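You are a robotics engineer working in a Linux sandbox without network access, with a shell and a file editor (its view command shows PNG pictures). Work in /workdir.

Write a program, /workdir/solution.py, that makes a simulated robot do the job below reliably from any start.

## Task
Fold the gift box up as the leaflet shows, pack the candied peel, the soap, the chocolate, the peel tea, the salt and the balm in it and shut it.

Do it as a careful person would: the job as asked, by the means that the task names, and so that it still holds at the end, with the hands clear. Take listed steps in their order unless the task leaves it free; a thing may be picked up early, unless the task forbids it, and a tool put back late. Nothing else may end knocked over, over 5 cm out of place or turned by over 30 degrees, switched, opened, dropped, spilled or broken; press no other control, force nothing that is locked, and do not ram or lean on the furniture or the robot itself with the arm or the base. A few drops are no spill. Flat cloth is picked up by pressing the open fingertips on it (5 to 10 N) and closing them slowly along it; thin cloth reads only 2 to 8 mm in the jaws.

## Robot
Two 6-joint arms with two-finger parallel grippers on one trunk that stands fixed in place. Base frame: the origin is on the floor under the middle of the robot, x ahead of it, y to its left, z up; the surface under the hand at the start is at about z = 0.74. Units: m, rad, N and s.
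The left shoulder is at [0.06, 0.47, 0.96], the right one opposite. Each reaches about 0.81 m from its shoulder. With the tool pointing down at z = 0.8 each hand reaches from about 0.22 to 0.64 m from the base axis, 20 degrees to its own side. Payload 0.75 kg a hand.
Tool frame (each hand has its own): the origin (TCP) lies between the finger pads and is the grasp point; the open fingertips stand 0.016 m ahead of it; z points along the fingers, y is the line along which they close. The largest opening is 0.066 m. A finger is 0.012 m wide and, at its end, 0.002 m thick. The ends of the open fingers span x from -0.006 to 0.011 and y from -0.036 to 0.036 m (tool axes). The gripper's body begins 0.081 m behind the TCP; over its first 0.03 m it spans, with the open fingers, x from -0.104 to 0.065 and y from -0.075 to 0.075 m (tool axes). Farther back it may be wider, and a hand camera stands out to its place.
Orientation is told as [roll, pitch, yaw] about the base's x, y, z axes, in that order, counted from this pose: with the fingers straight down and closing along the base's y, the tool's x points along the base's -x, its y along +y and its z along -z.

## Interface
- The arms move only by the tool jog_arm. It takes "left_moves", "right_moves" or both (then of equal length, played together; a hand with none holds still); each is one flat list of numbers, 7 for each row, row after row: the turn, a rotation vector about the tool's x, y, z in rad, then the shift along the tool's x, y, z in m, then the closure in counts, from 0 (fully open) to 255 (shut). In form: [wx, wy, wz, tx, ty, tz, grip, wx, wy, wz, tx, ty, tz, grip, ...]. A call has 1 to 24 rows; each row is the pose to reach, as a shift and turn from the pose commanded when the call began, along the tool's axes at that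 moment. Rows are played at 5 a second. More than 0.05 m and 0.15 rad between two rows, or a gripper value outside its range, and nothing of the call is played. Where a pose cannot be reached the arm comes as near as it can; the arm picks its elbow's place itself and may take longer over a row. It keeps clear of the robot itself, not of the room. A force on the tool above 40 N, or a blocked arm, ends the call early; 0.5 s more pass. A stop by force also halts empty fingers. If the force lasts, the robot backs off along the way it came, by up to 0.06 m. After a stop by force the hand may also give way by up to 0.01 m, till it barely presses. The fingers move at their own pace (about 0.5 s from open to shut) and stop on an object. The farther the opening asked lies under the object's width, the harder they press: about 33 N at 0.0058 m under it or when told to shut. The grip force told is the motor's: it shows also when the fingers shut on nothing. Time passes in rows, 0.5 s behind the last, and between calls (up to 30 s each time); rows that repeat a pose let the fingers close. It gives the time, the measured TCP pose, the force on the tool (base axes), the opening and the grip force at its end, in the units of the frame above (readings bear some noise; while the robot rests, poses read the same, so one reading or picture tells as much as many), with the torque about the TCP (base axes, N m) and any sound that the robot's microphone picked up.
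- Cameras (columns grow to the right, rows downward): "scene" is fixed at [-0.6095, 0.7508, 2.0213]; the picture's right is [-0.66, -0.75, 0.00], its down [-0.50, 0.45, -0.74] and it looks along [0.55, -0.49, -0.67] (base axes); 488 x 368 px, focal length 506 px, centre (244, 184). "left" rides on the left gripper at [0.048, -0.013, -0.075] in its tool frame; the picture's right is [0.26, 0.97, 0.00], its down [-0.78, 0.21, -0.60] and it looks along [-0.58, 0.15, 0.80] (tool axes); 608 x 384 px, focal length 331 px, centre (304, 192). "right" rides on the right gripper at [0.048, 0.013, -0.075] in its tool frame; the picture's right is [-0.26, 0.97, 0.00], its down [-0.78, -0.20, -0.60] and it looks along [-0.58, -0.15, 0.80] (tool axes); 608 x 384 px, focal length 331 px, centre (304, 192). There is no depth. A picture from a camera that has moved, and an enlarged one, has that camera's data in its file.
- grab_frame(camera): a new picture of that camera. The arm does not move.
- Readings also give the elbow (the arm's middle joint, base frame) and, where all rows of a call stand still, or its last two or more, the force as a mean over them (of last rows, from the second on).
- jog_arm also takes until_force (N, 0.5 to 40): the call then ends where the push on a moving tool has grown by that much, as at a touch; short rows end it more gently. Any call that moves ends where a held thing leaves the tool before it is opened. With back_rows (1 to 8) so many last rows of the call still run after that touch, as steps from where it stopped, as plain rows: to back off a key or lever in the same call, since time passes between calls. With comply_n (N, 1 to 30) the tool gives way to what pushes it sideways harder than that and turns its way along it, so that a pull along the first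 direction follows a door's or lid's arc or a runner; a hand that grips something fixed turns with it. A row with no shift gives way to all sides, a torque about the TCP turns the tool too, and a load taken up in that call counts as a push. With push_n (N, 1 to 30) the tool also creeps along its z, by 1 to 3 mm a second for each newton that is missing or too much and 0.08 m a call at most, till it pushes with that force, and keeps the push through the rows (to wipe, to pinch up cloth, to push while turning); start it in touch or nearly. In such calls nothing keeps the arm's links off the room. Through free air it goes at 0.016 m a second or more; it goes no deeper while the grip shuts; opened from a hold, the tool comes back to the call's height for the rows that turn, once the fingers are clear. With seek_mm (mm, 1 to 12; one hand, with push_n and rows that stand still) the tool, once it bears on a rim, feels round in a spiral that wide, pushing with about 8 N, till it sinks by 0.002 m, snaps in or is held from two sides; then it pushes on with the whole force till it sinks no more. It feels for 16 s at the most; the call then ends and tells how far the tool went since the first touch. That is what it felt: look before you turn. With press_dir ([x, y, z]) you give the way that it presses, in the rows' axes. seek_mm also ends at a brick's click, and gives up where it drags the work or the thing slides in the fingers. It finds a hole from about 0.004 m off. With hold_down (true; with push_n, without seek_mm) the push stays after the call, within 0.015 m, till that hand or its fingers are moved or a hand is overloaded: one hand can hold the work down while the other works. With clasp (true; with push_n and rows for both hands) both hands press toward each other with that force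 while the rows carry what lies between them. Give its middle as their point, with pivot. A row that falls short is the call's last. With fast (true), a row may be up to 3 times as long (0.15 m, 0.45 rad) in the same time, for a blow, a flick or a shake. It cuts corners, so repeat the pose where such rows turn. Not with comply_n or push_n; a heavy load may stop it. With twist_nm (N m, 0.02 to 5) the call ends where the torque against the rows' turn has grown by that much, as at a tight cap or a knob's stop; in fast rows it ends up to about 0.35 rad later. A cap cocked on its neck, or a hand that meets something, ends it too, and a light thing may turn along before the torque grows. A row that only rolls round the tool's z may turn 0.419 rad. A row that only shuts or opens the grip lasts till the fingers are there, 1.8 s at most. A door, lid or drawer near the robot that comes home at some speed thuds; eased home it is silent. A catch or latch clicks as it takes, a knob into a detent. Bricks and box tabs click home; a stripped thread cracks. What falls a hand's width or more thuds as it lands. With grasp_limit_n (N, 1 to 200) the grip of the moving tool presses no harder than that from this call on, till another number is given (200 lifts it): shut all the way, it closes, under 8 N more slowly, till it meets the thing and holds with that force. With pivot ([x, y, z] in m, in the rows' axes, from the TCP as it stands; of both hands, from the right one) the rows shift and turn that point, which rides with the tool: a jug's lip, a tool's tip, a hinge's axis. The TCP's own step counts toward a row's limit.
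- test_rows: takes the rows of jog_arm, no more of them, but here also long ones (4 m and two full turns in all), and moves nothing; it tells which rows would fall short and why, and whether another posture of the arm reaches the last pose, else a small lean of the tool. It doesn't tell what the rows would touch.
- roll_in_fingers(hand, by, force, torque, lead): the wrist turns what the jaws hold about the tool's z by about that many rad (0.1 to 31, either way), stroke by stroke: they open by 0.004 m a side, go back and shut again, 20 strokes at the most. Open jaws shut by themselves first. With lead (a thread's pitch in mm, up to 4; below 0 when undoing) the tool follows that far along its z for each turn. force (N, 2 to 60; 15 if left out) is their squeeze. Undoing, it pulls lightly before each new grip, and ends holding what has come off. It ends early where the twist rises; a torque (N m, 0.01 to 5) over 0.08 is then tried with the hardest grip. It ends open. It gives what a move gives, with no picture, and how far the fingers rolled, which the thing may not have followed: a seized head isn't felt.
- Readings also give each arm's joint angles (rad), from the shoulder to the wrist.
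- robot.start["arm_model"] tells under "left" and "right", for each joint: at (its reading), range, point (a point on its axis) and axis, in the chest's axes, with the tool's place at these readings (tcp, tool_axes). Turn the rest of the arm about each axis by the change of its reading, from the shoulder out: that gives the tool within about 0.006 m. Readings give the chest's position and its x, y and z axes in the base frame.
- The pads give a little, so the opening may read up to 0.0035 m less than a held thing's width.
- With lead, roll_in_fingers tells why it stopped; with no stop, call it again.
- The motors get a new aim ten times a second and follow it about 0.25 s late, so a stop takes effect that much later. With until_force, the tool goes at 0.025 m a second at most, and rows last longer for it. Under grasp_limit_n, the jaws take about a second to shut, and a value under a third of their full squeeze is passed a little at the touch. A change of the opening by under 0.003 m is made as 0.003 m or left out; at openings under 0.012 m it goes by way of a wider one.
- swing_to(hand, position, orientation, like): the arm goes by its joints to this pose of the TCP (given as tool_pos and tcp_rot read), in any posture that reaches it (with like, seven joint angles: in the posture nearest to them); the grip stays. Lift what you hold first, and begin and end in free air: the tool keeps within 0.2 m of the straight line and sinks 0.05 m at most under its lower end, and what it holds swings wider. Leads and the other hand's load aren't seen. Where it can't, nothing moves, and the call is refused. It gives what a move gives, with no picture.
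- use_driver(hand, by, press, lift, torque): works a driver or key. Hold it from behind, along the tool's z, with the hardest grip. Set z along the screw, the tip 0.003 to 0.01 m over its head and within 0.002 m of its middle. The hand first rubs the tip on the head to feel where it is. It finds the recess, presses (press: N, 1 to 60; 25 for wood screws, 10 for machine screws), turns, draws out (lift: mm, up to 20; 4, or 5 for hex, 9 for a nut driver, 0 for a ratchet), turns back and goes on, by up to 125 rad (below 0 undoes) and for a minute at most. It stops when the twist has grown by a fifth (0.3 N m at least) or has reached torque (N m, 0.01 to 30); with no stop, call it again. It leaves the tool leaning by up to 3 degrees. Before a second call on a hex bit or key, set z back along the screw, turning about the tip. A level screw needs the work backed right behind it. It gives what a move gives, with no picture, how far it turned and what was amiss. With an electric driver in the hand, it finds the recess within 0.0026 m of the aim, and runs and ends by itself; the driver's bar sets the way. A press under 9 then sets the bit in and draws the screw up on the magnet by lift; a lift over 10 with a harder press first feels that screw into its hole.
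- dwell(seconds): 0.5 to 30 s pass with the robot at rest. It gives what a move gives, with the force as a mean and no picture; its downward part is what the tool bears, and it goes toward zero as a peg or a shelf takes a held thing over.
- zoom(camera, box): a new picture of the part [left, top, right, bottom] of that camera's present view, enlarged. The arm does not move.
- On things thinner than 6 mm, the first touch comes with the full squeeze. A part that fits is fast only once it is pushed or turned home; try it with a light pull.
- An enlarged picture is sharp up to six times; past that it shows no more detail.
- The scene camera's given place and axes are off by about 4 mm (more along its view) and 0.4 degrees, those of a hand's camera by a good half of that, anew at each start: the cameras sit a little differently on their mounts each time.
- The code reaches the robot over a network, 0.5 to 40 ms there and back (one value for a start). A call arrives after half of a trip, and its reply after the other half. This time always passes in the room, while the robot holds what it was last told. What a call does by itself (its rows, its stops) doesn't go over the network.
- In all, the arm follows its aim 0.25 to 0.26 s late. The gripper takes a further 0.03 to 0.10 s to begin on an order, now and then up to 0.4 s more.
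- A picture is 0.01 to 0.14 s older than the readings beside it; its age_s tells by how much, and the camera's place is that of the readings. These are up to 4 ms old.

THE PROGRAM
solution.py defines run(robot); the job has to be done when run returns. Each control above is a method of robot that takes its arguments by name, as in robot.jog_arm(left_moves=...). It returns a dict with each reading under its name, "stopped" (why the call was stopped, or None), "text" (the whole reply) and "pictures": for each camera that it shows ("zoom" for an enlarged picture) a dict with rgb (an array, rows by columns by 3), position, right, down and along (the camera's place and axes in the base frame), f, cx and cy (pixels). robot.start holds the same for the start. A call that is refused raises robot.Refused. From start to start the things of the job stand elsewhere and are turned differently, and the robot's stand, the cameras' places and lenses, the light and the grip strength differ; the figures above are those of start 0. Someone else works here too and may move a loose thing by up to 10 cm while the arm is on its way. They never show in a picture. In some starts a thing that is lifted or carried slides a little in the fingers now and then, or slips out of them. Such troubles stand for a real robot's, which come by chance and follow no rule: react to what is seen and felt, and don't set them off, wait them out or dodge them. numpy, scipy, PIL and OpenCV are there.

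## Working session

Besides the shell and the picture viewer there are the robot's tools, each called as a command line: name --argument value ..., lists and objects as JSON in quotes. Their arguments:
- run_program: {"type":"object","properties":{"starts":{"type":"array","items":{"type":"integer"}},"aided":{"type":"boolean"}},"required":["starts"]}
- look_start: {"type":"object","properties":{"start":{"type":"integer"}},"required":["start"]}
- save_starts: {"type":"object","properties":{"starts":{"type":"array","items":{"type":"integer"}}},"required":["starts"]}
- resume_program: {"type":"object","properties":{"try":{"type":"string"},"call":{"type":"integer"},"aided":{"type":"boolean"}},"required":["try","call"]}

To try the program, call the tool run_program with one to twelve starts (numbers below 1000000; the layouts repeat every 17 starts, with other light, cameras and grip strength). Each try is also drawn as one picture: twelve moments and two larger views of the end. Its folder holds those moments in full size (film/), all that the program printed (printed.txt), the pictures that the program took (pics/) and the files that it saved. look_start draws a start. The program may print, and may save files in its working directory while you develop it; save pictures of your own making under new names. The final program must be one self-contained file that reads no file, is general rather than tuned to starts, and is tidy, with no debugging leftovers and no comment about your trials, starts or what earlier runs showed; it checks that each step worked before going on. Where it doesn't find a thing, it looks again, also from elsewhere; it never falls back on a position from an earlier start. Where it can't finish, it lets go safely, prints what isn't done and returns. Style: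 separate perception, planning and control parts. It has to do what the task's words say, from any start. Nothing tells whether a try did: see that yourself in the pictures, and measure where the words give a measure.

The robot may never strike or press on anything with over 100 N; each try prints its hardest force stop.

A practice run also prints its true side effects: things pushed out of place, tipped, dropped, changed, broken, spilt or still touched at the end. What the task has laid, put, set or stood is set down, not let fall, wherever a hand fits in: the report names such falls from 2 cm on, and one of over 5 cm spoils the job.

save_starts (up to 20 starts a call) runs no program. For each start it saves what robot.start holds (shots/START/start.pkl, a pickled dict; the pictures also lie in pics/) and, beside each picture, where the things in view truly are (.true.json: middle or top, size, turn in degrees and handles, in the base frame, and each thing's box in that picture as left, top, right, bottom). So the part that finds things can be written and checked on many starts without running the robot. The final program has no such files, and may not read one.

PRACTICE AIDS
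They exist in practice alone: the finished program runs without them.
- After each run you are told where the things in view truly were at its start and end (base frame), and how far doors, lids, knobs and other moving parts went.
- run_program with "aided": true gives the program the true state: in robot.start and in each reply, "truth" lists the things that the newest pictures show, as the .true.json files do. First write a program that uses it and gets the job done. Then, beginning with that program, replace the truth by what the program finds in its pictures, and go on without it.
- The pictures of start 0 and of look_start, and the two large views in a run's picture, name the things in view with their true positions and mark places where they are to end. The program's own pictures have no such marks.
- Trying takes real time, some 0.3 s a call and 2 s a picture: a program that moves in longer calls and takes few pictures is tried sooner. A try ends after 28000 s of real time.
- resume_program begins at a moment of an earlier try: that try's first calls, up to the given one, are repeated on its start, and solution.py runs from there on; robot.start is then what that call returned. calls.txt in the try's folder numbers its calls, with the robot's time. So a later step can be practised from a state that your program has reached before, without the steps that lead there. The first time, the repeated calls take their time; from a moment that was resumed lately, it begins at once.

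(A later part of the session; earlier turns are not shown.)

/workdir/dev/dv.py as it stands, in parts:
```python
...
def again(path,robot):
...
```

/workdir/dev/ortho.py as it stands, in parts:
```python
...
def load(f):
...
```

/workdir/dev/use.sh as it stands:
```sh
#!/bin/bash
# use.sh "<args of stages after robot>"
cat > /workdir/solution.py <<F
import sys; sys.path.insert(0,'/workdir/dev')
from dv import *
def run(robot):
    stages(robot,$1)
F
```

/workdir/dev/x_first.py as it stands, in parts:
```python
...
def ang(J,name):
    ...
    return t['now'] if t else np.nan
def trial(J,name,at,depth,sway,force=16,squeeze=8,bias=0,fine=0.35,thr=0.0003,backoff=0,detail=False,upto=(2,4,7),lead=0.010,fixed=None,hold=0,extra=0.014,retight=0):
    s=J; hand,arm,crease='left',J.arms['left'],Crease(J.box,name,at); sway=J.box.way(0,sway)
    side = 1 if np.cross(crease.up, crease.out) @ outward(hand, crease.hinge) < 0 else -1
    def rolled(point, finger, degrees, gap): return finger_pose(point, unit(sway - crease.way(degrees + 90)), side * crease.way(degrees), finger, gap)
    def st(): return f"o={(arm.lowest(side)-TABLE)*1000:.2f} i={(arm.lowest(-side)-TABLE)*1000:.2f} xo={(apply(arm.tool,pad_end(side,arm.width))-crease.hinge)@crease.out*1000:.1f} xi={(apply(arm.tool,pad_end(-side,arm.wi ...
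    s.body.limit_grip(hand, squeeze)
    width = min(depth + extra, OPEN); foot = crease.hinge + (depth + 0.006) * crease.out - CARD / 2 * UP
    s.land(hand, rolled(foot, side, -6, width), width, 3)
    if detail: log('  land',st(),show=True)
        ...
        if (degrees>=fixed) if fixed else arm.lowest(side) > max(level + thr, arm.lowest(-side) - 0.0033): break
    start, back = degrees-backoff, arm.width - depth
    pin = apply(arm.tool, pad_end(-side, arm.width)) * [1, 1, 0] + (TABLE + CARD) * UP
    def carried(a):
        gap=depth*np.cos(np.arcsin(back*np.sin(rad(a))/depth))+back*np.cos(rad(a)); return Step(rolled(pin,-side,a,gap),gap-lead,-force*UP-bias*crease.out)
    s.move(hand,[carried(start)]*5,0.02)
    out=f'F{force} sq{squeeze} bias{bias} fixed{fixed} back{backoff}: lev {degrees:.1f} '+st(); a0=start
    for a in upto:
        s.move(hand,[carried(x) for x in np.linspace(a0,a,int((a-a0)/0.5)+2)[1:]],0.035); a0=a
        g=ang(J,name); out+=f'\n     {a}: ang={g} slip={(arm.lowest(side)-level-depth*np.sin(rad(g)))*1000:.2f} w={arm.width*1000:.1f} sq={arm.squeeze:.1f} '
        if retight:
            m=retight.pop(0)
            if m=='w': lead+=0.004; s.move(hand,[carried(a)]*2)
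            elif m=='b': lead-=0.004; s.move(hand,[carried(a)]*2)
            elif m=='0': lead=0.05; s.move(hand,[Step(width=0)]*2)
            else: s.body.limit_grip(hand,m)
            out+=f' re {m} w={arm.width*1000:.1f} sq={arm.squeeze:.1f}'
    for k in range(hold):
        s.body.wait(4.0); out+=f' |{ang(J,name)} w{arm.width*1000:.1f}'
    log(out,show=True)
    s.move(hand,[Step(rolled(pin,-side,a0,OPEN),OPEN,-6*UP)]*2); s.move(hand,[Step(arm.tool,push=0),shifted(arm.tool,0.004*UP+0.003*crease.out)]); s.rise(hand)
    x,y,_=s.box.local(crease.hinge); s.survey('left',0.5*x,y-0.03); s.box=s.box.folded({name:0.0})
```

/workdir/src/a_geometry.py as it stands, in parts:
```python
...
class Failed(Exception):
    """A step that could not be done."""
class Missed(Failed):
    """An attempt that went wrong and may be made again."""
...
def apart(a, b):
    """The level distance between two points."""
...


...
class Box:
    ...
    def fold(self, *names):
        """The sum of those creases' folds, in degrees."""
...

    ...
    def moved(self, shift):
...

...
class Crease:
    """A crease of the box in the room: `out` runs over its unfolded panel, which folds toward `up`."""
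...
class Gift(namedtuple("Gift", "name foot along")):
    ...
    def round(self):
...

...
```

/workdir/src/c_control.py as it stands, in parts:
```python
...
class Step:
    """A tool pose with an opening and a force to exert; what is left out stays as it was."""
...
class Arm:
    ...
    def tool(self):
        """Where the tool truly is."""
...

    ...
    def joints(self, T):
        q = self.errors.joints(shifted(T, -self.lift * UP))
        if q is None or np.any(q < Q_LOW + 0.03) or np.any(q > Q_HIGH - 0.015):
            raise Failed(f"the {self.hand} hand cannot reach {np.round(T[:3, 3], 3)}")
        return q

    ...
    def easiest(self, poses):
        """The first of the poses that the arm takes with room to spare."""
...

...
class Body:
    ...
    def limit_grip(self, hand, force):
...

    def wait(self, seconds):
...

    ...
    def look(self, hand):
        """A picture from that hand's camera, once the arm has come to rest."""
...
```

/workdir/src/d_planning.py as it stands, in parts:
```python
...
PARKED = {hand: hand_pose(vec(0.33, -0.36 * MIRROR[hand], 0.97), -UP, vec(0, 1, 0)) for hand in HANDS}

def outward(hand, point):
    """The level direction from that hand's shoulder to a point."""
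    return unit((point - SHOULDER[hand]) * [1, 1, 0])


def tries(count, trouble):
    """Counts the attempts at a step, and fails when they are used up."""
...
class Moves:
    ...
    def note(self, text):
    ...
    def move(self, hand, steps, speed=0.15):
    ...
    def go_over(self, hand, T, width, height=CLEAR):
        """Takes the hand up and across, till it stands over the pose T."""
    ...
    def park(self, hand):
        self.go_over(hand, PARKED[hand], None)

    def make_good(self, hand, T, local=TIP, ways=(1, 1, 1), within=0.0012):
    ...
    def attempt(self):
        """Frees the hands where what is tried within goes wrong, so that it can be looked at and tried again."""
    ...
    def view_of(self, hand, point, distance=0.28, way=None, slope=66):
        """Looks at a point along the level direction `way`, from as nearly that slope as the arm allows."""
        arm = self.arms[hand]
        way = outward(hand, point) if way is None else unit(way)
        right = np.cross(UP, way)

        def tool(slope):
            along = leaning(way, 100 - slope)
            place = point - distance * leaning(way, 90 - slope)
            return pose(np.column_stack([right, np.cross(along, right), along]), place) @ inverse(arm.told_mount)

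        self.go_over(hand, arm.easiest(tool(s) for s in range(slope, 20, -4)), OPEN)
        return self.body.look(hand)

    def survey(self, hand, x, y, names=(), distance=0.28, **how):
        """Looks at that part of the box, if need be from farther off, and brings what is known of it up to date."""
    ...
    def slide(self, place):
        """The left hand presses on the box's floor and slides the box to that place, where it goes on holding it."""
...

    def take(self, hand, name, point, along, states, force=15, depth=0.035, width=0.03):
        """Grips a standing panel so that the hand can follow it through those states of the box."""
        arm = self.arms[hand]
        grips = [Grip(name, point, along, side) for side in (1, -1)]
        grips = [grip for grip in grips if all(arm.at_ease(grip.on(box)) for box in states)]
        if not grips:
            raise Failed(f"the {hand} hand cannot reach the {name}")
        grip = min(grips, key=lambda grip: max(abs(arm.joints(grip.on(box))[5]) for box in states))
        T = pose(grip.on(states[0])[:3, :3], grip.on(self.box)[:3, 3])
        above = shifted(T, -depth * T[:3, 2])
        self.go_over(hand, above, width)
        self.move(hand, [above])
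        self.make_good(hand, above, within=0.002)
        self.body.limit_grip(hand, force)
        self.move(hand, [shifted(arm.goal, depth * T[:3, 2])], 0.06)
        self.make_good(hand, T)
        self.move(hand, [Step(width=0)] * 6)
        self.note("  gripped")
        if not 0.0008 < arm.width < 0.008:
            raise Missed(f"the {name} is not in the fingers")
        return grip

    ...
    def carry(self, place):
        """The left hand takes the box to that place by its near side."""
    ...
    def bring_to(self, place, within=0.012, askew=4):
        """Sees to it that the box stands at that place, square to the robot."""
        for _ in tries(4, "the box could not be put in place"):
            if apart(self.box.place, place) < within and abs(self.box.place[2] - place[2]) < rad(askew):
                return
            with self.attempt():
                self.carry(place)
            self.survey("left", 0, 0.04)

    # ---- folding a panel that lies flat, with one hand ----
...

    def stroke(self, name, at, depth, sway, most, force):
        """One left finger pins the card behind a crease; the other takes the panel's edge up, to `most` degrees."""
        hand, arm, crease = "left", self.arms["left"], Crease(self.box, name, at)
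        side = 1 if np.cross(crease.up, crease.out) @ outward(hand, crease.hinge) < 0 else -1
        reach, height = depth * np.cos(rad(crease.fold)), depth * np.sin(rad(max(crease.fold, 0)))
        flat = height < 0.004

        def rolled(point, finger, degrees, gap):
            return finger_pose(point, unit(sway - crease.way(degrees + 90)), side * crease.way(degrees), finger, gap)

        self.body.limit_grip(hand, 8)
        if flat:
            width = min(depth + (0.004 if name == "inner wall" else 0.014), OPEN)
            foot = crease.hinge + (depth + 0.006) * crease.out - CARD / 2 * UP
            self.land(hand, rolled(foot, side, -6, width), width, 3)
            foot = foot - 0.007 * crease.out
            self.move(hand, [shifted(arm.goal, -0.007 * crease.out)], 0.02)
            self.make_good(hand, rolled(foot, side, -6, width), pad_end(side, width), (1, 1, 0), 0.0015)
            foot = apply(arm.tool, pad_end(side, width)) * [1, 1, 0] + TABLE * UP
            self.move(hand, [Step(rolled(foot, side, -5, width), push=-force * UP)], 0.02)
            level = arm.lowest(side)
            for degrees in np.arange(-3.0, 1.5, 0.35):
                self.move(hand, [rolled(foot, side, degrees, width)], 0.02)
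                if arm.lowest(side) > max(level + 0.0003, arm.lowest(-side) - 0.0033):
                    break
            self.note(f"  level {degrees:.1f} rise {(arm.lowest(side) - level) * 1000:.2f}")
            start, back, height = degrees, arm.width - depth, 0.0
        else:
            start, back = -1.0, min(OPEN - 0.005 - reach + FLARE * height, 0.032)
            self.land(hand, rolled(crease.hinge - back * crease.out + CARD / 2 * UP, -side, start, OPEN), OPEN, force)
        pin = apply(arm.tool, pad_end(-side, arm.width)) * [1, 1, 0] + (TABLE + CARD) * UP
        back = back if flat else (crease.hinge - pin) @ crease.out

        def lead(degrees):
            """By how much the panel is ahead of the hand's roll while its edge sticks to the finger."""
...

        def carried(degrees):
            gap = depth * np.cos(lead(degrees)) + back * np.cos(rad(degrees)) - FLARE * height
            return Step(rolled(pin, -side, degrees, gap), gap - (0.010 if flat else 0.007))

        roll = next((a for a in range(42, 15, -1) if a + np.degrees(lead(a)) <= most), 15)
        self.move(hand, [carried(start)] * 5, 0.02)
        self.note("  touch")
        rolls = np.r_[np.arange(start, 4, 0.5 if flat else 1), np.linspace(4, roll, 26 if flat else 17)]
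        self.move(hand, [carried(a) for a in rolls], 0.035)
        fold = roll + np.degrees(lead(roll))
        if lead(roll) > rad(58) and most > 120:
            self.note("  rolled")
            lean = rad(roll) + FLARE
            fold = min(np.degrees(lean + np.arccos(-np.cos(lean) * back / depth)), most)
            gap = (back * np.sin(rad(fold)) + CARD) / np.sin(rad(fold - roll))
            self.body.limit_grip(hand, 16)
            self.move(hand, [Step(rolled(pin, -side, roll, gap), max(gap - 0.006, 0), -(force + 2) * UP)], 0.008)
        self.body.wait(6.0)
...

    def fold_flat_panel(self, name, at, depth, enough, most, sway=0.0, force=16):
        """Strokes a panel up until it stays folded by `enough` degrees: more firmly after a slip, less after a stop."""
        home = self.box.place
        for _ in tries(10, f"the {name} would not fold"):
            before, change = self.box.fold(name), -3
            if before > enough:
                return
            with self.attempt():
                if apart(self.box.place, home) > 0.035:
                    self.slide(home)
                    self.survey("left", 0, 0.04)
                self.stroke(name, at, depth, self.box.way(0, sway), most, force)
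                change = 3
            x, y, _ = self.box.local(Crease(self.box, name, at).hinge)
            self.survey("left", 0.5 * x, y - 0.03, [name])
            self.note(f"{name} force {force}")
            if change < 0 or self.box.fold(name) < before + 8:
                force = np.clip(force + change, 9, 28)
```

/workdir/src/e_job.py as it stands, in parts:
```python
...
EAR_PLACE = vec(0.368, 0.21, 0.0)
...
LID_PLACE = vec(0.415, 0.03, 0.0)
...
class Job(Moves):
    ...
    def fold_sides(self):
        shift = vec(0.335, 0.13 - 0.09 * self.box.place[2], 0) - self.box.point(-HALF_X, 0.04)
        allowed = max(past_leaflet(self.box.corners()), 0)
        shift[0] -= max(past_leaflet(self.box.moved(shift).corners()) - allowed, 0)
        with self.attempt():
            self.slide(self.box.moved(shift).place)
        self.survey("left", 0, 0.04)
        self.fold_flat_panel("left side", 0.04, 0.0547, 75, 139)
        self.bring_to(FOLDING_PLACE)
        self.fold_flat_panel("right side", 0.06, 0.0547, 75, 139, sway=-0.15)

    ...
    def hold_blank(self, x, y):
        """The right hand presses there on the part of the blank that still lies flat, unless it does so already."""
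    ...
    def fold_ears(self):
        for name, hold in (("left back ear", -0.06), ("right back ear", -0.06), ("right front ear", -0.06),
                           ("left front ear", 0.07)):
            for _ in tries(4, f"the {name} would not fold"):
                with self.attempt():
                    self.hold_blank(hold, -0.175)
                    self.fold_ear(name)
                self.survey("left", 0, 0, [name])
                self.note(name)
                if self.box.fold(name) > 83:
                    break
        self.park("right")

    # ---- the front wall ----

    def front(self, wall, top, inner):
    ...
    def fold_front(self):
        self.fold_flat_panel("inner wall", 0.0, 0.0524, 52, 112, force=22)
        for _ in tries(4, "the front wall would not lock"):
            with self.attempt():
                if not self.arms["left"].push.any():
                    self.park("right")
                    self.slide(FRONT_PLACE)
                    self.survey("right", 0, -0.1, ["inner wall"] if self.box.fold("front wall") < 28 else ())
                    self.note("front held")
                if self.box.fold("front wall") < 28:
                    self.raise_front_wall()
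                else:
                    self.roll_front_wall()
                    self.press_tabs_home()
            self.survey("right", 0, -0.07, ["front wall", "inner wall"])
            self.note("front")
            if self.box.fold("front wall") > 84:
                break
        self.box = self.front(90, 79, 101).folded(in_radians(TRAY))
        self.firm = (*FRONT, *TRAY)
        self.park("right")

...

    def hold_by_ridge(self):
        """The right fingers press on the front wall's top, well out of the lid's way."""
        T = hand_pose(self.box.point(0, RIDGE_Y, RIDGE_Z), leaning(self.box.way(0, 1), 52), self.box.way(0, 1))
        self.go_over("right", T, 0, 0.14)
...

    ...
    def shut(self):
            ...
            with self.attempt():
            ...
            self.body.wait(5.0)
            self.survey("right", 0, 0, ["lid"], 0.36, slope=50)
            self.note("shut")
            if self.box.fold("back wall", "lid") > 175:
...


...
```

View /workdir/m.png

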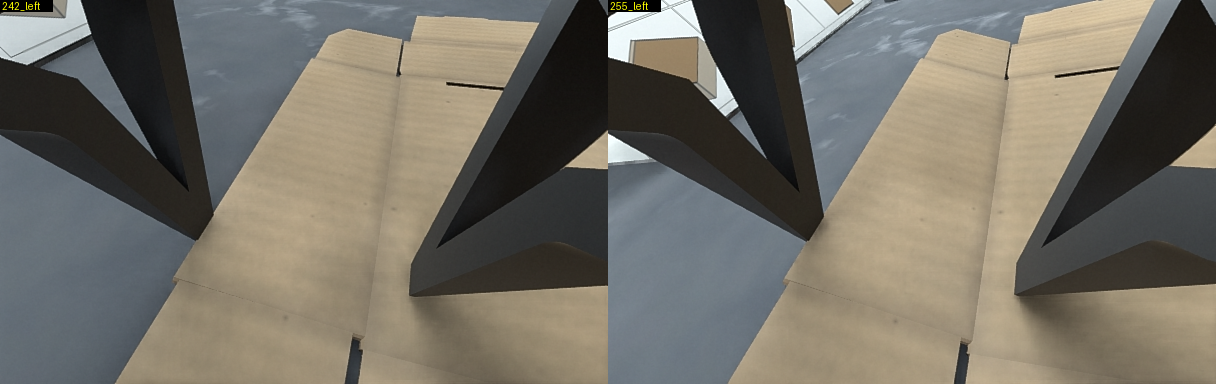

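```bash
cd /workdir && python3 - <<'E'
s=open('/workdir/dev/x_first.py').read()
s=s.replace("retight=0):","retight=0,ramp=()):")
s=s.replace("    for k in range(hold):","    for m in ramp:\n        s.body.limit_grip(hand,m); s.body.wait(1.0); g=ang(J,name); out+=f' |{m}: {g} w{arm.width*1000:.1f} sq{arm.squeeze:.1f}'\n        if g<2: break\n    for k in range(hold):")
open('/workdir/dev/x_first.py','w').write(s)
E
cat > solution.py <<'F'
import sys; sys.path.insert(0,'/workdir/dev')
from x_first import *
def run(robot):
    J=again('076_start8/pre185',robot)
    for sway,bo in ((-0.15,0.4),(-0.15,-0.3),(-0.15,-0.9),(0,0.4),(0,-0.3),(0,-0.9)):
        with J.attempt(): trial(J,'right side',0.06,0.0547,sway,upto=(4,),squeeze=5,force=22,backoff=bo,ramp=(7,9,11,13,16))
F
```

```text
(no output)
```

resume_program --try "076_start8" --call 185 --aided true

```text
start 8: the program ran to its end; ended at 530 s after 245 calls; force stops 0; side effects: none; picture: runs/083_start8/film.png
truly, at the start (base frame, m): gift box middle [0.42, 0.064, 0.741], turned 25.0 degrees; candied peel middle [0.322, -0.166, 0.749], turned -49.0 degrees; gift box inside top [0.419, 0.066, 0.743], turned 25.0 degrees; soap middle [0.422, -0.227, 0.749], turned -117.0 degrees; chocolate middle [0.535, -0.246, 0.748], turned -99.0 degrees; peel tea middle [0.304, -0.289, 0.749], turned -80.0 degrees; salt middle [0.431, -0.378, 0.749], turned -131.0 degrees; balm middle [0.665, -0.231, 0.748], turned -74.0 degrees; gift box left side middle [0.307, 0.013, 0.741], turned to 0.0 degrees (shut 90.0, open 0.0); gift box left back ear middle [0.262, 0.11, 0.741], turned to 0.0 degrees (shut 90.0, open 0.0); gift box left front ear middle [0.352, -0.085, 0.741], turned to -0.0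 degrees (shut 90.0, open 0.0); gift box back wall middle [0.374, 0.164, 0.741], turned to -0.0 degrees (shut 90.0, open 0.0); gift box front wall middle [0.465, -0.035, 0.741], turned to -0.0 degrees (shut 90.0, open 0.0); gift box wall top middle [0.478, -0.063, 0.741], turned to -0.0 degrees (shut 90.0, open 0.0); gift box inner wall middle [0.491, -0.09, 0.741], turned to -0.0 degrees (shut 90.0, open 0.0); gift box right side middle [0.532, 0.116, 0.741], turned to 0.0 degrees (shut 90.0, open 0.0)
truly, at the end (base frame, m): gift box middle [0.359, 0.208, 0.742], turned 1.0 degrees; candied peel middle [0.322, -0.166, 0.749], turned -49.0 degrees; gift box inside top [0.359, 0.21, 0.743], turned 1.0 degrees; soap middle [0.422, -0.227, 0.749], turned -117.0 degrees; chocolate middle [0.535, -0.246, 0.748], turned -99.0 degrees; peel tea middle [0.304, -0.289, 0.749], turned -80.0 degrees; salt middle [0.431, -0.378, 0.749], turned -131.0 degrees; balm middle [0.665, -0.231, 0.748], turned -74.0 degrees; gift box back wall middle [0.357, 0.318, 0.741], turned to -0.0 degrees (shut 90.0, open 0.0); gift box left side middle [0.257, 0.206, 0.769], turned to 78.4 degrees (shut 90.0, open 0.0); gift box right back ear middle [0.481, 0.319, 0.742], turned to 0.2 degrees (shut 90.0, open 0.0); gift box lid middle [0.354, 0.422, 0.741], turned to 0.0 degrees (shut 90.0, open 0.0); gift box right side middle [0.483, 0.212, 0.742], turned to 0.2 degrees (shut 90.0, open 0.0); gift box left front ear middle [0.26, 0.098, 0.768], turned to -1.2 degrees (shut 90.0, open 0.0); gift box front wall middle [0.362, 0.099, 0.742], turned to 0.0 degrees (shut 90.0, open 0.0); gift box left lid wing middle [0.241, 0.422, 0.742], turned to 0.0 degrees (shut 90.0, open 0.0)
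truly, parts that move: gift box left side turns from 90 (shut) to 0 (open) degrees: 0 at the start, 0 to 78.9 on the way, 78.4 at the end; gift box left back ear turns from 90 (shut) to 0 (open) degrees: 0 at the start, 0 to 0 on the way, 0 at the end; gift box left front ear turns from 90 (shut) to 0 (open) degrees: -0 at the start, -1.3 to -0 on the way, -1.2 at the end; gift box back wall turns from 90 (shut) to 0 (open) degrees: -0 at the start, -0 to -0 on the way, -0 at the end; gift box front wall turns from 90 (shut) to 0 (open) degrees: -0 at the start, -0 to 0.1 on the way, 0 at the end; gift box wall top turns from 90 (shut) to 0 (open) degrees: -0 at the start, -0 to -0 on the way, -0 at the end; gift box inner wall turns from 90 (shut) to 0 (open) degrees: -0 at the start, -0 to -0 on the way, -0 at the end; gift box right side turns from 90 (shut) to 0 (open) degrees: 0 at the start, 0 to 7.9 on the way, 0.2 at the end
F22 sq5 bias0 fixedNone back0.4: lev -1.8 o=1.93 i=4.18 xo=53.1 xi=-10.0 F=2,17
     4: ang=7.2 slip=0.34 w=62.9 sq=5.9  |7: 7.1 w62.9 sq6.3 |9: 7.1 w62.9 sq9.9 |11: 7.1 w62.9 sq9.3 |13: 7.1 w62.7 sq13.1 |16: 6.3 w58.2 sq8.6
F22 sq5 bias0 fixedNone back-0.3: lev -2.2 o=2.26 i=4.41 xo=53.4 xi=-12.0 F=6,17
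     4: ang=7.6 slip=0.45 w=65.1 sq=5.6  |7: 7.6 w65.1 sq6.2 |9: 7.6 w65.0 sq9.6 |11: 7.5 w65.0 sq9.2 |13: 7.5 w65.0 sq12.4 |16: 7.6 w62.9 sq13.8
F22 sq5 bias0 fixedNone back-0.9: lev -2.2 o=2.91 i=4.18 xo=53.1 xi=-12.3 F=6,17
     4: ang=7.2 slip=0.67 w=65.1 sq=6.0  |7: 7.2 w65.1 sq6.3 |9: 7.2 w65.0 sq9.8 |11: 7.2 w65.0 sq9.1 |13: 7.1 w65.0 sq12.6 |16: 5.9 w58.5 sq8.9
F22 sq5 bias0 fixedNone back0.4: lev -1.8 o=1.25 i=4.15 xo=53.2 xi=-11.8 F=1,21
     4: ang=7.7 slip=0.04 w=64.7 sq=5.5  |7: 7.7 w64.7 sq5.3 |9: 7.8 w64.5 sq9.1 |11: 7.8 w64.5 sq9.6 |13: 7.9 w64.5 sq12.8 |16: 7.8 w64.4 sq15.8
F22 sq5 bias0 fixedNone back-0.3: lev -1.8 o=2.74 i=4.26 xo=51.9 xi=-13.3 F=8,17
     4: ang=7.2 slip=0.86 w=65.1 sq=6.4  |7: 7.2 w65.0 sq5.5 |9: 7.4 w65.0 sq9.0 |11: 7.4 w65.0 sq9.6 |13: 7.3 w64.8 sq12.5 |16: 7.2 w64.7 sq15.9
F22 sq5 bias0 fixedNone back-0.9: lev -2.5 o=2.65 i=4.31 xo=53.8 xi=-11.3 F=7,17
     4: ang=7.4 slip=0.32 w=65.1 sq=5.8  |7: 7.4 w65.1 sq6.1 |9: 7.7 w65.0 sq9.2 |11: 7.6 w65.0 sq9.3 |13: 7.7 w64.8 sq13.3 |16: 7.9 w64.7 sq16.6
```

```bash
cd /workdir && for r in 080 081 082; do grep -c STOP runs/${r}_start8/log.txt; grep STOP runs/${r}_start8/log.txt; done; grep -c "left the tool" runs/075_start*/log.txt; grep -h "left the tool" runs/075_start3/log.txt | head -5; awk '$1>=218 && $1<=232' runs/082_start8/track.txt | sed -E 's/, /,/g' | cut -c1-170; tail -22 runs/082_start8/calls.txt | head -3 | cut -c1-200
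```

```text
0
0
0
runs/075_start0/log.txt:0
runs/075_start15/log.txt:2
runs/075_start3/log.txt:5
runs/075_start8/log.txt:6
  STOP 285 stopped in row 5 (left hand): the held thing left the tool; the commanded pose is now the 
  STOP 555 stopped in row 8 (right hand): the held thing left the tool; the commanded pose is now the
  STOP 557 stopped in row 6 (right hand): the held thing left the tool; the commanded pose is now the
  STOP 558 stopped in row 3 (right hand): the held thing left the tool; the commanded pose is now the
  STOP 856 stopped in row 16 (left hand): the held thing left the tool; the commanded pose is now the
218 l q=[0.47,0.56,1.88,-0.11,0.3,-1.1] d=[1,-2,8,5,11,3] e=[-4.2,1.4,-1.6] F=[6,-3,13] push=[0,0,-20] w=51.1 | 
221 l q=[0.48,0.55,1.93,-0.27,0.23,-0.95] d=[4,-1,9,-13,9,23] e=[-4.3,1.3,-1.8] F=[5,-3,15] push=[0,0,-20] w=51.0 | 
224 l q=[0.49,0.54,1.97,-0.57,0.17,-0.65] d=[-1,-2,8,34,8,-29] e=[-3.8,1.5,-2.3] F=[2,-3,14] push=[0,0,-20] w=51.0 | 
226 l q=[0.49,0.54,1.97,-0.57,0.17,-0.65] d=[1,-2,8,13,8,-6] e=[-3.4,1.6,-1.9] F=[4,-1,12] push=[0,0,-20] w=52.8 | 
227 l q=[0.5,0.53,2.01,-1.14,0.13,-0.07] d=[-1,-4,11,-21,-4,35] e=[-3.4,2.0,-1.8] F=[2,-2,10] push=[0,0,-20] w=52.8 | 
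230 l q=[0.52,0.52,2.04,-1.79,0.15,0.58] d=[-5,-2,9,1,-9,5] e=[-3.2,2.0,-2.0] F=[4,0,10] push=[0,0,-20] w=52.6 | 
226 356.0 s jog_arm
227 358.0 s jog_arm
228 358.0 s grab_frame
```

```bash
cd /workdir && awk '$1>=200 && $1<=218' runs/082_start8/track.txt | sed -E 's/, /,/g' | cut -c1-170; echo;  awk '$1>=200 && $1<=220' runs/080_start8/track.txt | sed -E 's/, /,/g' | cut -c1-170 | head -9
```

```text
200 l q=[0.38,0.76,1.47,0.18,0.92,-1.36] d=[1,-3,0,-3,4,2] e=[-0.5,0.1,1.3] F=[1,-1,16] push=[0,0,-20] w=65.7 | 
201 l q=[0.38,0.76,1.47,0.17,0.91,-1.36] d=[0,-9,10,-2,-5,5] e=[-0.5,0.4,1.7] F=[6,-2,16] push=[0,0,-20] w=65.8 | 
202 l q=[0.38,0.75,1.48,0.17,0.91,-1.36] d=[0,-7,7,-2,-3,5] e=[-0.2,0.0,1.3] F=[5,-2,16] push=[0,0,-20] w=65.0 | 
203 l q=[0.4,0.69,1.59,0.15,0.76,-1.34] d=[0,-3,0,3,7,3] e=[-0.6,0.2,1.2] F=[8,-3,16] push=[0,0,-20] w=64.5 | 
205 l q=[0.4,0.69,1.59,0.15,0.76,-1.34] d=[0,-3,0,3,7,3] e=[-0.7,0.2,1.2] F=[8,-2,16] push=[0,0,-20] w=64.5 | 
206 l q=[0.42,0.65,1.68,0.11,0.63,-1.32] d=[0,-4,2,-4,5,11] e=[-1.1,0.3,1.1] F=[9,-3,16] push=[0,0,-20] w=64.3 | 
208 l q=[0.42,0.65,1.68,0.11,0.63,-1.32] d=[0,-5,3,-4,3,11] e=[-1.3,0.3,1.1] F=[8,-3,16] push=[0,0,-20] w=64.3 | 
209 l q=[0.43,0.61,1.75,0.07,0.53,-1.28] d=[0,-6,4,-1,5,9] e=[-1.3,0.7,1.1] F=[7,-4,17] push=[0,0,-20] w=63.8 | 
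212 l q=[0.44,0.59,1.79,0.03,0.45,-1.25] d=[0,-4,1,1,10,8] e=[-1.4,0.9,0.8] F=[7,-3,16] push=[0,0,-20] w=63.4 | 
215 l q=[0.45,0.58,1.84,-0.02,0.37,-1.19] d=[-1,-3,-2,5,14,4] e=[-1.4,0.7,0.5] F=[6,-2,17] push=[0,0,-20] w=63.1 | 
217 l q=[0.45,0.58,1.84,-0.02,0.37,-1.19] d=[-1,-3,0,5,14,4] e=[-1.3,0.7,0.5] F=[5,-2,17] push=[0,0,-20] w=63.1 | 
218 l q=[0.47,0.56,1.88,-0.11,0.3,-1.1] d=[1,-2,8,5,11,3] e=[-4.2,1.4,-1.6] F=[6,-3,13] push=[0,0,-20] w=51.1 | 

200 l q=[0.38,0.76,1.47,0.18,0.92,-1.36] d=[1,-4,2,0,2,1] e=[-0.2,-0.2,1.2] F=[4,-2,12] push=[0,0,-16] w=65.7 | 
201 l q=[0.38,0.75,1.48,0.17,0.91,-1.36] d=[1,-10,9,-4,-7,8] e=[-0.3,-0.1,1.8] F=[6,-2,12] push=[0,0,-16] w=65.7 | 
202 l q=[0.38,0.75,1.48,0.17,0.91,-1.36] d=[0,-9,8,-4,-5,7] e=[-0.2,0.2,1.6] F=[2,-1,10] push=[0,0,-16] w=64.8 | 
203 l q=[0.39,0.73,1.52,0.17,0.86,-1.36] d=[0,-3,-1,-2,9,5] e=[-0.4,0.5,1.4] F=[7,-2,13] push=[0,0,-16] w=64.8 | 
205 l q=[0.39,0.71,1.56,0.16,0.81,-1.35] d=[-1,-5,4,-2,1,8] e=[-0.5,0.5,1.5] F=[8,-4,12] push=[0,0,-16] w=64.7 | 
207 l q=[0.4,0.69,1.59,0.15,0.76,-1.35] d=[-2,-7,6,2,0,1] e=[-0.7,0.4,1.4] F=[9,-3,12] push=[0,0,-16] w=64.5 | 
209 l q=[0.41,0.66,1.64,0.13,0.68,-1.33] d=[-2,-2,-2,1,11,7] e=[-0.3,0.5,1.1] F=[7,-1,13] push=[0,0,-16] w=64.4 | 
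211 l q=[0.42,0.64,1.7,0.1,0.6,-1.31] d=[0,-4,5,-2,0,8] e=[-0.7,0.6,1.0] F=[7,-3,14] push=[0,0,-16] w=64.3 | 
213 l q=[0.43,0.61,1.75,0.08,0.53,-1.29] d=[5,-6,7,-10,11,15] e=[-4.1,0.4,-0.1] F=[4,-1,13] push=[0,0,-16] w=56.3 | 
```

```bash
cd /workdir && python3 - <<'E'
s=open('/workdir/dev/x_first.py').read()
s=s.replace("ramp=()):","ramp=(),const=False,zoom=99):")
s=s.replace("return Step(rolled(pin,-side,a,gap),gap-lead,","return Step(rolled(pin,-side,a,gap),(depth+back if const else gap)-lead,")
s=s.replace("        if retight:\n","        if a>=zoom: J.body.robot.zoom(camera='left',box=[360,120,460,195])\n        if g<a-5: break\n        if retight:\n")
open('/workdir/dev/x_first.py','w').write(s)
E
cat > solution.py <<'F'
import sys; sys.path.insert(0,'/workdir/dev')
from x_first import *
def run(robot):
    J=again('076_start8/pre185',robot)
    with J.attempt(): trial(J,'right side',0.06,0.0547,-0.15,upto=(4,16,18,19,20,21,22,23,24,26,28,32,36,42),squeeze=12,force=20,const=True,zoom=16)
F
```

```text
(no output)
```

resume_program --try "076_start8" --call 185 --aided true

```text
start 8: the program ran to its end; ended at 330 s after 35 calls; force stops 0; side effects: none; picture: runs/084_start8/film.png
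truly, at the start (base frame, m): gift box middle [0.42, 0.064, 0.741], turned 25.0 degrees; candied peel middle [0.322, -0.166, 0.749], turned -49.0 degrees; gift box inside top [0.419, 0.066, 0.743], turned 25.0 degrees; soap middle [0.422, -0.227, 0.749], turned -117.0 degrees; chocolate middle [0.535, -0.246, 0.748], turned -99.0 degrees; peel tea middle [0.304, -0.289, 0.749], turned -80.0 degrees; salt middle [0.431, -0.378, 0.749], turned -131.0 degrees; balm middle [0.665, -0.231, 0.748], turned -74.0 degrees; gift box left side middle [0.307, 0.013, 0.741], turned to 0.0 degrees (shut 90.0, open 0.0); gift box left back ear middle [0.262, 0.11, 0.741], turned to 0.0 degrees (shut 90.0, open 0.0); gift box left front ear middle [0.352, -0.085, 0.741], turned to -0.0 degrees (shut 90.0, open 0.0); gift box back wall middle [0.374, 0.164, 0.741], turned to -0.0 degrees (shut 90.0, open 0.0); gift box front wall middle [0.465, -0.035, 0.741], turned to -0.0 degrees (shut 90.0, open 0.0); gift box wall top middle [0.478, -0.063, 0.741], turned to -0.0 degrees (shut 90.0, open 0.0); gift box inner wall middle [0.491, -0.09, 0.741], turned to -0.0 degrees (shut 90.0, open 0.0); gift box right side middle [0.532, 0.116, 0.741], turned to 0.0 degrees (shut 90.0, open 0.0)
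truly, at the end (base frame, m): gift box middle [0.375, 0.208, 0.742], turned 0.0 degrees; candied peel middle [0.322, -0.166, 0.749], turned -49.0 degrees; gift box inside top [0.375, 0.209, 0.743], turned 0.0 degrees; soap middle [0.422, -0.227, 0.749], turned -117.0 degrees; chocolate middle [0.535, -0.246, 0.748], turned -99.0 degrees; peel tea middle [0.304, -0.289, 0.749], turned -80.0 degrees; salt middle [0.431, -0.378, 0.749], turned -131.0 degrees; balm middle [0.665, -0.231, 0.748], turned -74.0 degrees; gift box back wall middle [0.375, 0.317, 0.742], turned to 0.0 degrees (shut 90.0, open 0.0); gift box left side middle [0.273, 0.208, 0.769], turned to 78.5 degrees (shut 90.0, open 0.0); gift box right back ear middle [0.498, 0.315, 0.745], turned to 0.2 degrees (shut 90.0, open 0.0); gift box right side middle [0.499, 0.208, 0.745], turned to 7.5 degrees (shut 90.0, open 0.0); gift box lid middle [0.375, 0.421, 0.741], turned to -0.0 degrees (shut 90.0, open 0.0); gift box front wall middle [0.375, 0.098, 0.742], turned to 0.0 degrees (shut 90.0, open 0.0); gift box left front ear middle [0.272, 0.1, 0.768], turned to -1.3 degrees (shut 90.0, open 0.0); gift box right lid wing middle [0.488, 0.424, 0.742], turned to 0.0 degrees (shut 90.0, open 0.0)
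truly, parts that move: gift box left side turns from 90 (shut) to 0 (open) degrees: 0 at the start, 0 to 78.9 on the way, 78.5 at the end; gift box left back ear turns from 90 (shut) to 0 (open) degrees: 0 at the start, 0 to 0 on the way, 0 at the end; gift box left front ear turns from 90 (shut) to 0 (open) degrees: -0 at the start, -1.3 to -0 on the way, -1.3 at the end; gift box back wall turns from 90 (shut) to 0 (open) degrees: -0 at the start, -0 to -0 on the way, 0 at the end; gift box front wall turns from 90 (shut) to 0 (open) degrees: -0 at the start, -0 to 0.1 on the way, 0 at the end; gift box wall top turns from 90 (shut) to 0 (open) degrees: -0 at the start, -0 to -0 on the way, -0 at the end; gift box inner wall turns from 90 (shut) to 0 (open) degrees: -0 at the start, -0 to -0 on the way, -0 at the end; gift box right side turns from 90 (shut) to 0 (open) degrees: 0 at the start, 0 to 23.2 on the way, 7.5 at the end
F20 sq12 bias0 fixedNone back0: lev -2.2 o=1.70 i=4.18 xo=50.7 xi=-14.5 F=7,15
     4: ang=7.3 slip=0.61 w=65.0 sq=10.4 
     16: ang=21.3 slip=0.88 w=63.8 sq=9.7 
     18: ang=23.1 slip=0.75 w=63.6 sq=9.9 
     19: ang=7.5 slip=14.05 w=54.5 sq=0.1
```

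```bash
cd /workdir && python3 - <<'E'
s=open('/workdir/dev/x_first.py').read()
s=s.replace("int((a-a0)/0.5)+2)[1:]],0.035)","min(int((a-a0)/0.5)+2,23))[1:]],0.035)")
open('/workdir/dev/x_first.py','w').write(s)
E
cat > solution.py <<'F'
import sys; sys.path.insert(0,'/workdir/dev')
from x_first import *
def run(robot):
    J=again('076_start8/pre185',robot)
    with J.attempt(): trial(J,'right side',0.06,0.0547,-0.15,upto=(4,27,28,29,30,32,36,42),squeeze=12,force=20,const=True)
F
```

```text
(no output)
```

resume_program --try "076_start8" --call 185 --aided true

```text
start 8: the program ran to its end; ended at 326 s after 28 calls; force stops 0; side effects: none; picture: runs/085_start8/film.png
truly, at the start (base frame, m): gift box middle [0.42, 0.064, 0.741], turned 25.0 degrees; candied peel middle [0.322, -0.166, 0.749], turned -49.0 degrees; gift box inside top [0.419, 0.066, 0.743], turned 25.0 degrees; soap middle [0.422, -0.227, 0.749], turned -117.0 degrees; chocolate middle [0.535, -0.246, 0.748], turned -99.0 degrees; peel tea middle [0.304, -0.289, 0.749], turned -80.0 degrees; salt middle [0.431, -0.378, 0.749], turned -131.0 degrees; balm middle [0.665, -0.231, 0.748], turned -74.0 degrees; gift box left side middle [0.307, 0.013, 0.741], turned to 0.0 degrees (shut 90.0, open 0.0); gift box left back ear middle [0.262, 0.11, 0.741], turned to 0.0 degrees (shut 90.0, open 0.0); gift box left front ear middle [0.352, -0.085, 0.741], turned to -0.0 degrees (shut 90.0, open 0.0); gift box back wall middle [0.374, 0.164, 0.741], turned to -0.0 degrees (shut 90.0, open 0.0); gift box front wall middle [0.465, -0.035, 0.741], turned to -0.0 degrees (shut 90.0, open 0.0); gift box wall top middle [0.478, -0.063, 0.741], turned to -0.0 degrees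 (shut 90.0, open 0.0); gift box inner wall middle [0.491, -0.09, 0.741], turned to -0.0 degrees (shut 90.0, open 0.0); gift box right side middle [0.532, 0.116, 0.741], turned to 0.0 degrees (shut 90.0, open 0.0)
truly, at the end (base frame, m): gift box middle [0.385, 0.208, 0.742], turned 0.0 degrees; candied peel middle [0.322, -0.166, 0.749], turned -49.0 degrees; gift box inside top [0.385, 0.21, 0.743], turned 0.0 degrees; soap middle [0.422, -0.227, 0.749], turned -117.0 degrees; chocolate middle [0.535, -0.246, 0.748], turned -99.0 degrees; peel tea middle [0.304, -0.289, 0.749], turned -80.0 degrees; salt middle [0.431, -0.378, 0.749], turned -131.0 degrees; balm middle [0.665, -0.231, 0.748], turned -74.0 degrees; gift box back wall middle [0.385, 0.318, 0.742], turned to 0.0 degrees (shut 90.0, open 0.0); gift box left side middle [0.283, 0.208, 0.769], turned to 78.8 degrees (shut 90.0, open 0.0); gift box right back ear middle [0.509, 0.317, 0.743], turned to 0.2 degrees (shut 90.0, open 0.0); gift box right side middle [0.509, 0.209, 0.743], turned to 3.5 degrees (shut 90.0, open 0.0); gift box lid middle [0.384, 0.422, 0.742], turned to -0.0 degrees (shut 90.0, open 0.0); gift box left front ear middle [0.283, 0.1, 0.768], turned to -1.3 degrees (shut 90.0, open 0.0); gift box front wall middle [0.386, 0.099, 0.742], turned to 0.1 degrees (shut 90.0, open 0.0); gift box left lid wing middle [0.271, 0.425, 0.742], turned to 0.0 degrees (shut 90.0, open 0.0)
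truly, parts that move: gift box left side turns from 90 (shut) to 0 (open) degrees: 0 at the start, 0 to 78.9 on the way, 78.8 at the end; gift box left back ear turns from 90 (shut) to 0 (open) degrees: 0 at the start, 0 to 0 on the way, 0 at the end; gift box left front ear turns from 90 (shut) to 0 (open) degrees: -0 at the start, -1.3 to -0 on the way, -1.3 at the end; gift box back wall turns from 90 (shut) to 0 (open) degrees: -0 at the start, -0 to -0 on the way, 0 at the end; gift box front wall turns from 90 (shut) to 0 (open) degrees: -0 at the start, -0 to 0.1 on the way, 0.1 at the end; gift box wall top turns from 90 (shut) to 0 (open) degrees: -0 at the start, -0 to -0 on the way, -0 at the end; gift box inner wall turns from 90 (shut) to 0 (open) degrees: -0 at the start, -0 to -0 on the way, -0 at the end; gift box right side turns from 90 (shut) to 0 (open) degrees: 0 at the start, 0 to 7.3 on the way, 3.5 at the end
F20 sq12 bias0 fixedNone back0: lev -2.2 o=1.78 i=4.12 xo=54.6 xi=-10.8 F=7,17
     4: ang=7.3 slip=0.85 w=65.2 sq=9.4 
     27: ang=3.5 slip=25.24 w=56.1 sq=0.1
```

```bash
cd /workdir
python3 - <<'E'
import re
p='/workdir/src/d_planning.py'; s=open(p).read()
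s=s.replace('''def outward(hand, point):''','''# Where along its crease a flat panel is taken, how deep it is, how far it is to stay folded, how far it may be bent,
# how the hand sways along the crease, how hard it pins the card, and the Y at which the camera then looks.
Flat = namedtuple("Flat", "at depth enough most sway force look")
FLATS = {"left side": Flat(0.04, 0.0547, 75, 139, 0, 15, 0.02),
         "right side": Flat(0.06, 0.0547, 75, 139, -0.15, 17, 0.02),
         "inner wall": Flat(0, 0.0524, 52, 112, 0, 21, -0.13),
         "left lid wing": Flat(0.016, 0.047, 82, 170, 0, 14, 0.19),
         "right lid wing": Flat(0.016, 0.047, 82, 170, 0.2, 17, 0.19),
         "lid flap": Flat(0, 0.0462, 45, 95, 0, 16, 0.32)}


def outward(hand, point):''',1)
s=s.replace('''    def take(self, hand, name, point''','''    def slide_to(self, place, within=0.012):
        """Sees to it that the box lies at that place, however it is turned."""
        for _ in tries(5, "the box could not be slid into place"):
            if apart(self.box.place, place) < within:
                return
            with self.attempt():
                self.slide(place)
            self.survey("left", 0, 0.04)

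    def take(self, hand, name, point''',1)
s=s.replace('''    def stroke(self, name, at, depth, sway, most, force):
        """One left finger pins the card behind a crease; the other takes the panel's edge up, to `most` degrees."""
        hand, arm, crease = "left", self.arms["left"], Crease(self.box, name, at)
''','''    def stroke(self, name, force):
        """One left finger pins the card behind a crease, while the other takes the panel's edge up."""
        at, depth, _, most, sway, _, _ = FLATS[name]
        hand, arm, crease, sway = "left", self.arms["left"], Crease(self.box, name, at), self.box.way(0, sway)
''')
s=s.replace("        flat = height < 0.004\n","        flat = crease.fold < 9\n")
s=s.replace("        self.body.limit_grip(hand, 8)\n        if flat:\n","        self.body.limit_grip(hand, 12 if flat else 8)\n        if flat:\n")
s=s.replace("[Step(rolled(foot, side, -5, width), push=-force * UP)]","[Step(rolled(foot, side, -5, width), push=-(force + 3) * UP)]")
s=s.replace("np.arange(-3.0, 1.5, 0.35)","np.arange(-3.3, 1.5, 0.35)")
s=s.replace("start, back, height = degrees, arm.width - depth, 0.0","start, back, height = degrees - 0.4, arm.width - depth, 0.0")
s=s.replace('''        rolls = np.r_[np.arange(start, 4, 0.5 if flat else 1), np.linspace(4, roll, 26 if flat else 17)]
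        self.move(hand, [carried(a) for a in rolls], 0.035)
''','''        if flat:
            self.move(hand, [carried(a) for a in np.r_[np.arange(start, 4, 0.5), np.linspace(4, 16, 9)]], 0.035)
            self.body.wait(4.0)
            self.note("  paused")
        rolls = np.linspace(16, roll, 17) if flat else np.r_[np.arange(start, 4), np.linspace(4, roll, 17)]
        self.move(hand, [carried(a) for a in rolls], 0.035)
''')
i=s.index("    def fold_flat_panel")
s=s[:i]+'''    def fold_flat_panel(self, name):
        """Strokes a panel up until it stays folded far enough: more firmly after a slip, less so after a stop."""
        home, plan, extra = self.box.place, FLATS[name], 0
        for _ in tries(18, f"the {name} would not fold"):
            before, change = self.box.fold(name), -3
            if before > plan.enough:
                return
            self.slide_to(home, 0.035)
            with self.attempt():
                self.stroke(name, plan.force + extra)
                change = 2
            self.survey("left", 0, plan.look, [name], way=self.box.way(0, -1))
            self.note(f"{name} force {plan.force + extra}")
            if change < 0 or self.box.fold(name) < before + 5:
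                extra = np.clip(extra + change, -6, 6)
'''
open(p,'w').write(s)
p='/workdir/src/e_job.py'; s=open(p).read()
s=s.replace('''        with self.attempt():
            self.slide(self.box.moved(shift).place)
        self.survey("left", 0, 0.04)
        self.fold_flat_panel("left side", 0.04, 0.0547, 75, 139)''','''        self.slide_to(self.box.moved(shift).place)
        self.fold_flat_panel("left side")''')
s=s.replace('self.fold_flat_panel("right side", 0.06, 0.0547, 75, 139, sway=-0.15)','self.fold_flat_panel("right side")')
s=s.replace('self.fold_flat_panel("inner wall", 0.0, 0.0524, 52, 112, force=22)','self.fold_flat_panel("inner wall")')
i=s.index("        with self.attempt():\n            self.slide(LID_PLACE)"); j=s.index("    def hold_by_ridge")
s=s[:i]+'''        self.slide_to(LID_PLACE)
        for name in ("left lid wing", "right lid wing", "lid flap"):
            self.fold_flat_panel(name)

'''+s[j:]
open(p,'w').write(s)
E
grep -n "level\|touch" runs/075_start15/log.txt | sed -E 's/ +/ /g' | cut -c1-90 | sed -n '1,4p;14,22p'; python3 - <<'E'
import json,glob
for i in range(17):
    f=glob.glob(f'/workdir/shots/{i}/pics/*scene*.true.json') or glob.glob(f'/workdir/shots/{i}/*scene*.true.json')
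    d=json.load(open(f[0])); d=d if isinstance(d,list) else d.get('things',d)
    b=[t for t in d if t['name']=='gift box'][0]; print(i,b['centre'][:2],round(b['yaw']),end='; ')
E
```

```text
5:[101] level -2.3 rise 0.37: L w=65.5 sq=0 F=21 e=[0.2 0.2 0.4] | 
6:[102] touch: L w=62.2 sq=8 F=17 e=[ 1.1 -0.8 0.1] | 
9:[118] touch: L w=60.5 sq=5 F=21 e=[ 0. -0.1 0.2] | 
12:[136] touch: L w=53.4 sq=2 F=20 e=[ 2.3 -1.7 0.3] | 
83:[471] touch: L w=61.0 sq=9 F=17 e=[-1.6 1.2 0.5] | 
86:[488] touch: L w=60.5 sq=6 F=15 e=[-2.6 2.5 0.4] | 
89:[518] touch: L w=55.9 sq=1 F=16 e=[-0.4 2.8 0.1] | 
112:[632] level -2.6 rise 0.35: L w=60.4 sq=0 F=23 e=[-0.3 0. 0.5] | 
113:[633] touch: L w=58.7 sq=9 F=23 e=[1. 0.1 0.4] | 
117:[655] touch: L w=58.3 sq=9 F=24 e=[-0.4 0.5 0.5] | 
120:[674] touch: L w=54.9 sq=0 F=23 e=[3.1 0.2 0.5] | 
124:[703] level -1.2 rise 0.73: L w=59.8 sq=0 F=14 e=[0.2 0.2 2.8] | 
125:[704] touch: L w=59.0 sq=7 F=16 e=[-0.4 -0. 1.4] | 
0 [0.389, 0.055] 5; 1 [0.421, 0.021] 11; 2 [0.44, 0.025] -17; 3 [0.419, 0.076] -19; 4 [0.423, 0.055] 22; 5 [0.437, 0.055] -17; 6 [0.462, 0.044] 3; 7 [0.458, 0.067] 0; 8 [0.42, 0.064] 25; 9 [0.442, 0.071] 15; 10 [0.428, 0.044] -16; 11 [0.399, 0.06] 14; 12 [0.421, 0.048] 34; 13 [0.395, 0.057] -19; 14 [0.449, 0.036] 6; 15 [0.409, 0.053] -34; 16 [0.45, 0.056] -10; 
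```

```bash
cd /workdir && python3 - <<'E'
p='/workdir/src/d_planning.py'; s=open(p).read()
s=s.replace('''        self.go_over(hand, PARKED[hand], None)
''','''        for _ in tries(3, f"the {hand} hand could not be drawn clear"):
            with self.attempt():
                return self.go_over(hand, PARKED[hand], None)
''')
s=s.replace('''        self.go_over(hand, arm.easiest(tool(s) for s in range(slope, 20, -4)), OPEN)
        return self.body.look(hand)
''','''        for _ in tries(3, f"the {hand} hand could not get a view of its work"):
            with self.attempt():
                self.go_over(hand, arm.easiest(map(tool, [*range(slope, 20, -4), *range(slope, 100, 4)])), OPEN)
                return self.body.look(hand)
''')
s=s.replace('''            if apart(self.box.place, place) < within:
                return
''','''            if apart(self.box.place, place) < within:
                return
            self.park("right")
''')
s=s.replace('''                return
            with self.attempt():
                self.carry(place)''','''                return
            self.park("right")
            with self.attempt():
                self.carry(place)''')
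s=s.replace('raise Failed(f"the {hand} hand cannot reach the {name}")','raise Missed(f"the {hand} hand cannot reach the {name}")')
open(p,'w').write(s)
p='/workdir/src/c_control.py'; s=open(p).read()
s=s.replace('raise Failed(f"the {self.hand} hand cannot reach','raise Missed(f"the {self.hand} hand cannot reach')
open(p,'w').write(s)
p='/workdir/src/e_job.py'; s=open(p).read()
s=s.replace('''                with self.attempt():
                    self.hold_blank(0, -0.11)''','''                self.bring_to(EAR_PLACE, 0.03, 12)
                with self.attempt():
                    self.hold_blank(0, -0.11)''')
s=s.replace('''                with self.attempt():
                    self.hold_blank(hold, -0.175)''','''                self.bring_to(EAR_PLACE, 0.03, 12)
                with self.attempt():
                    self.hold_blank(hold, -0.175)''')
s=s.replace('''            self.survey("right", 0, 0, ["lid"], 0.36, slope=50)
            self.note("shut")''','''            self.survey("right", 0, 0, ["back wall", "lid"], 0.32, way=self.box.way(1, 0), slope=58)
            self.note("shut")''')
open(p,'w').write(s)
E
dev/use.sh None; python3 -c "
import sys; sys.path.insert(0,'dev')
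from dv import *"
```

```text
(no output)
```

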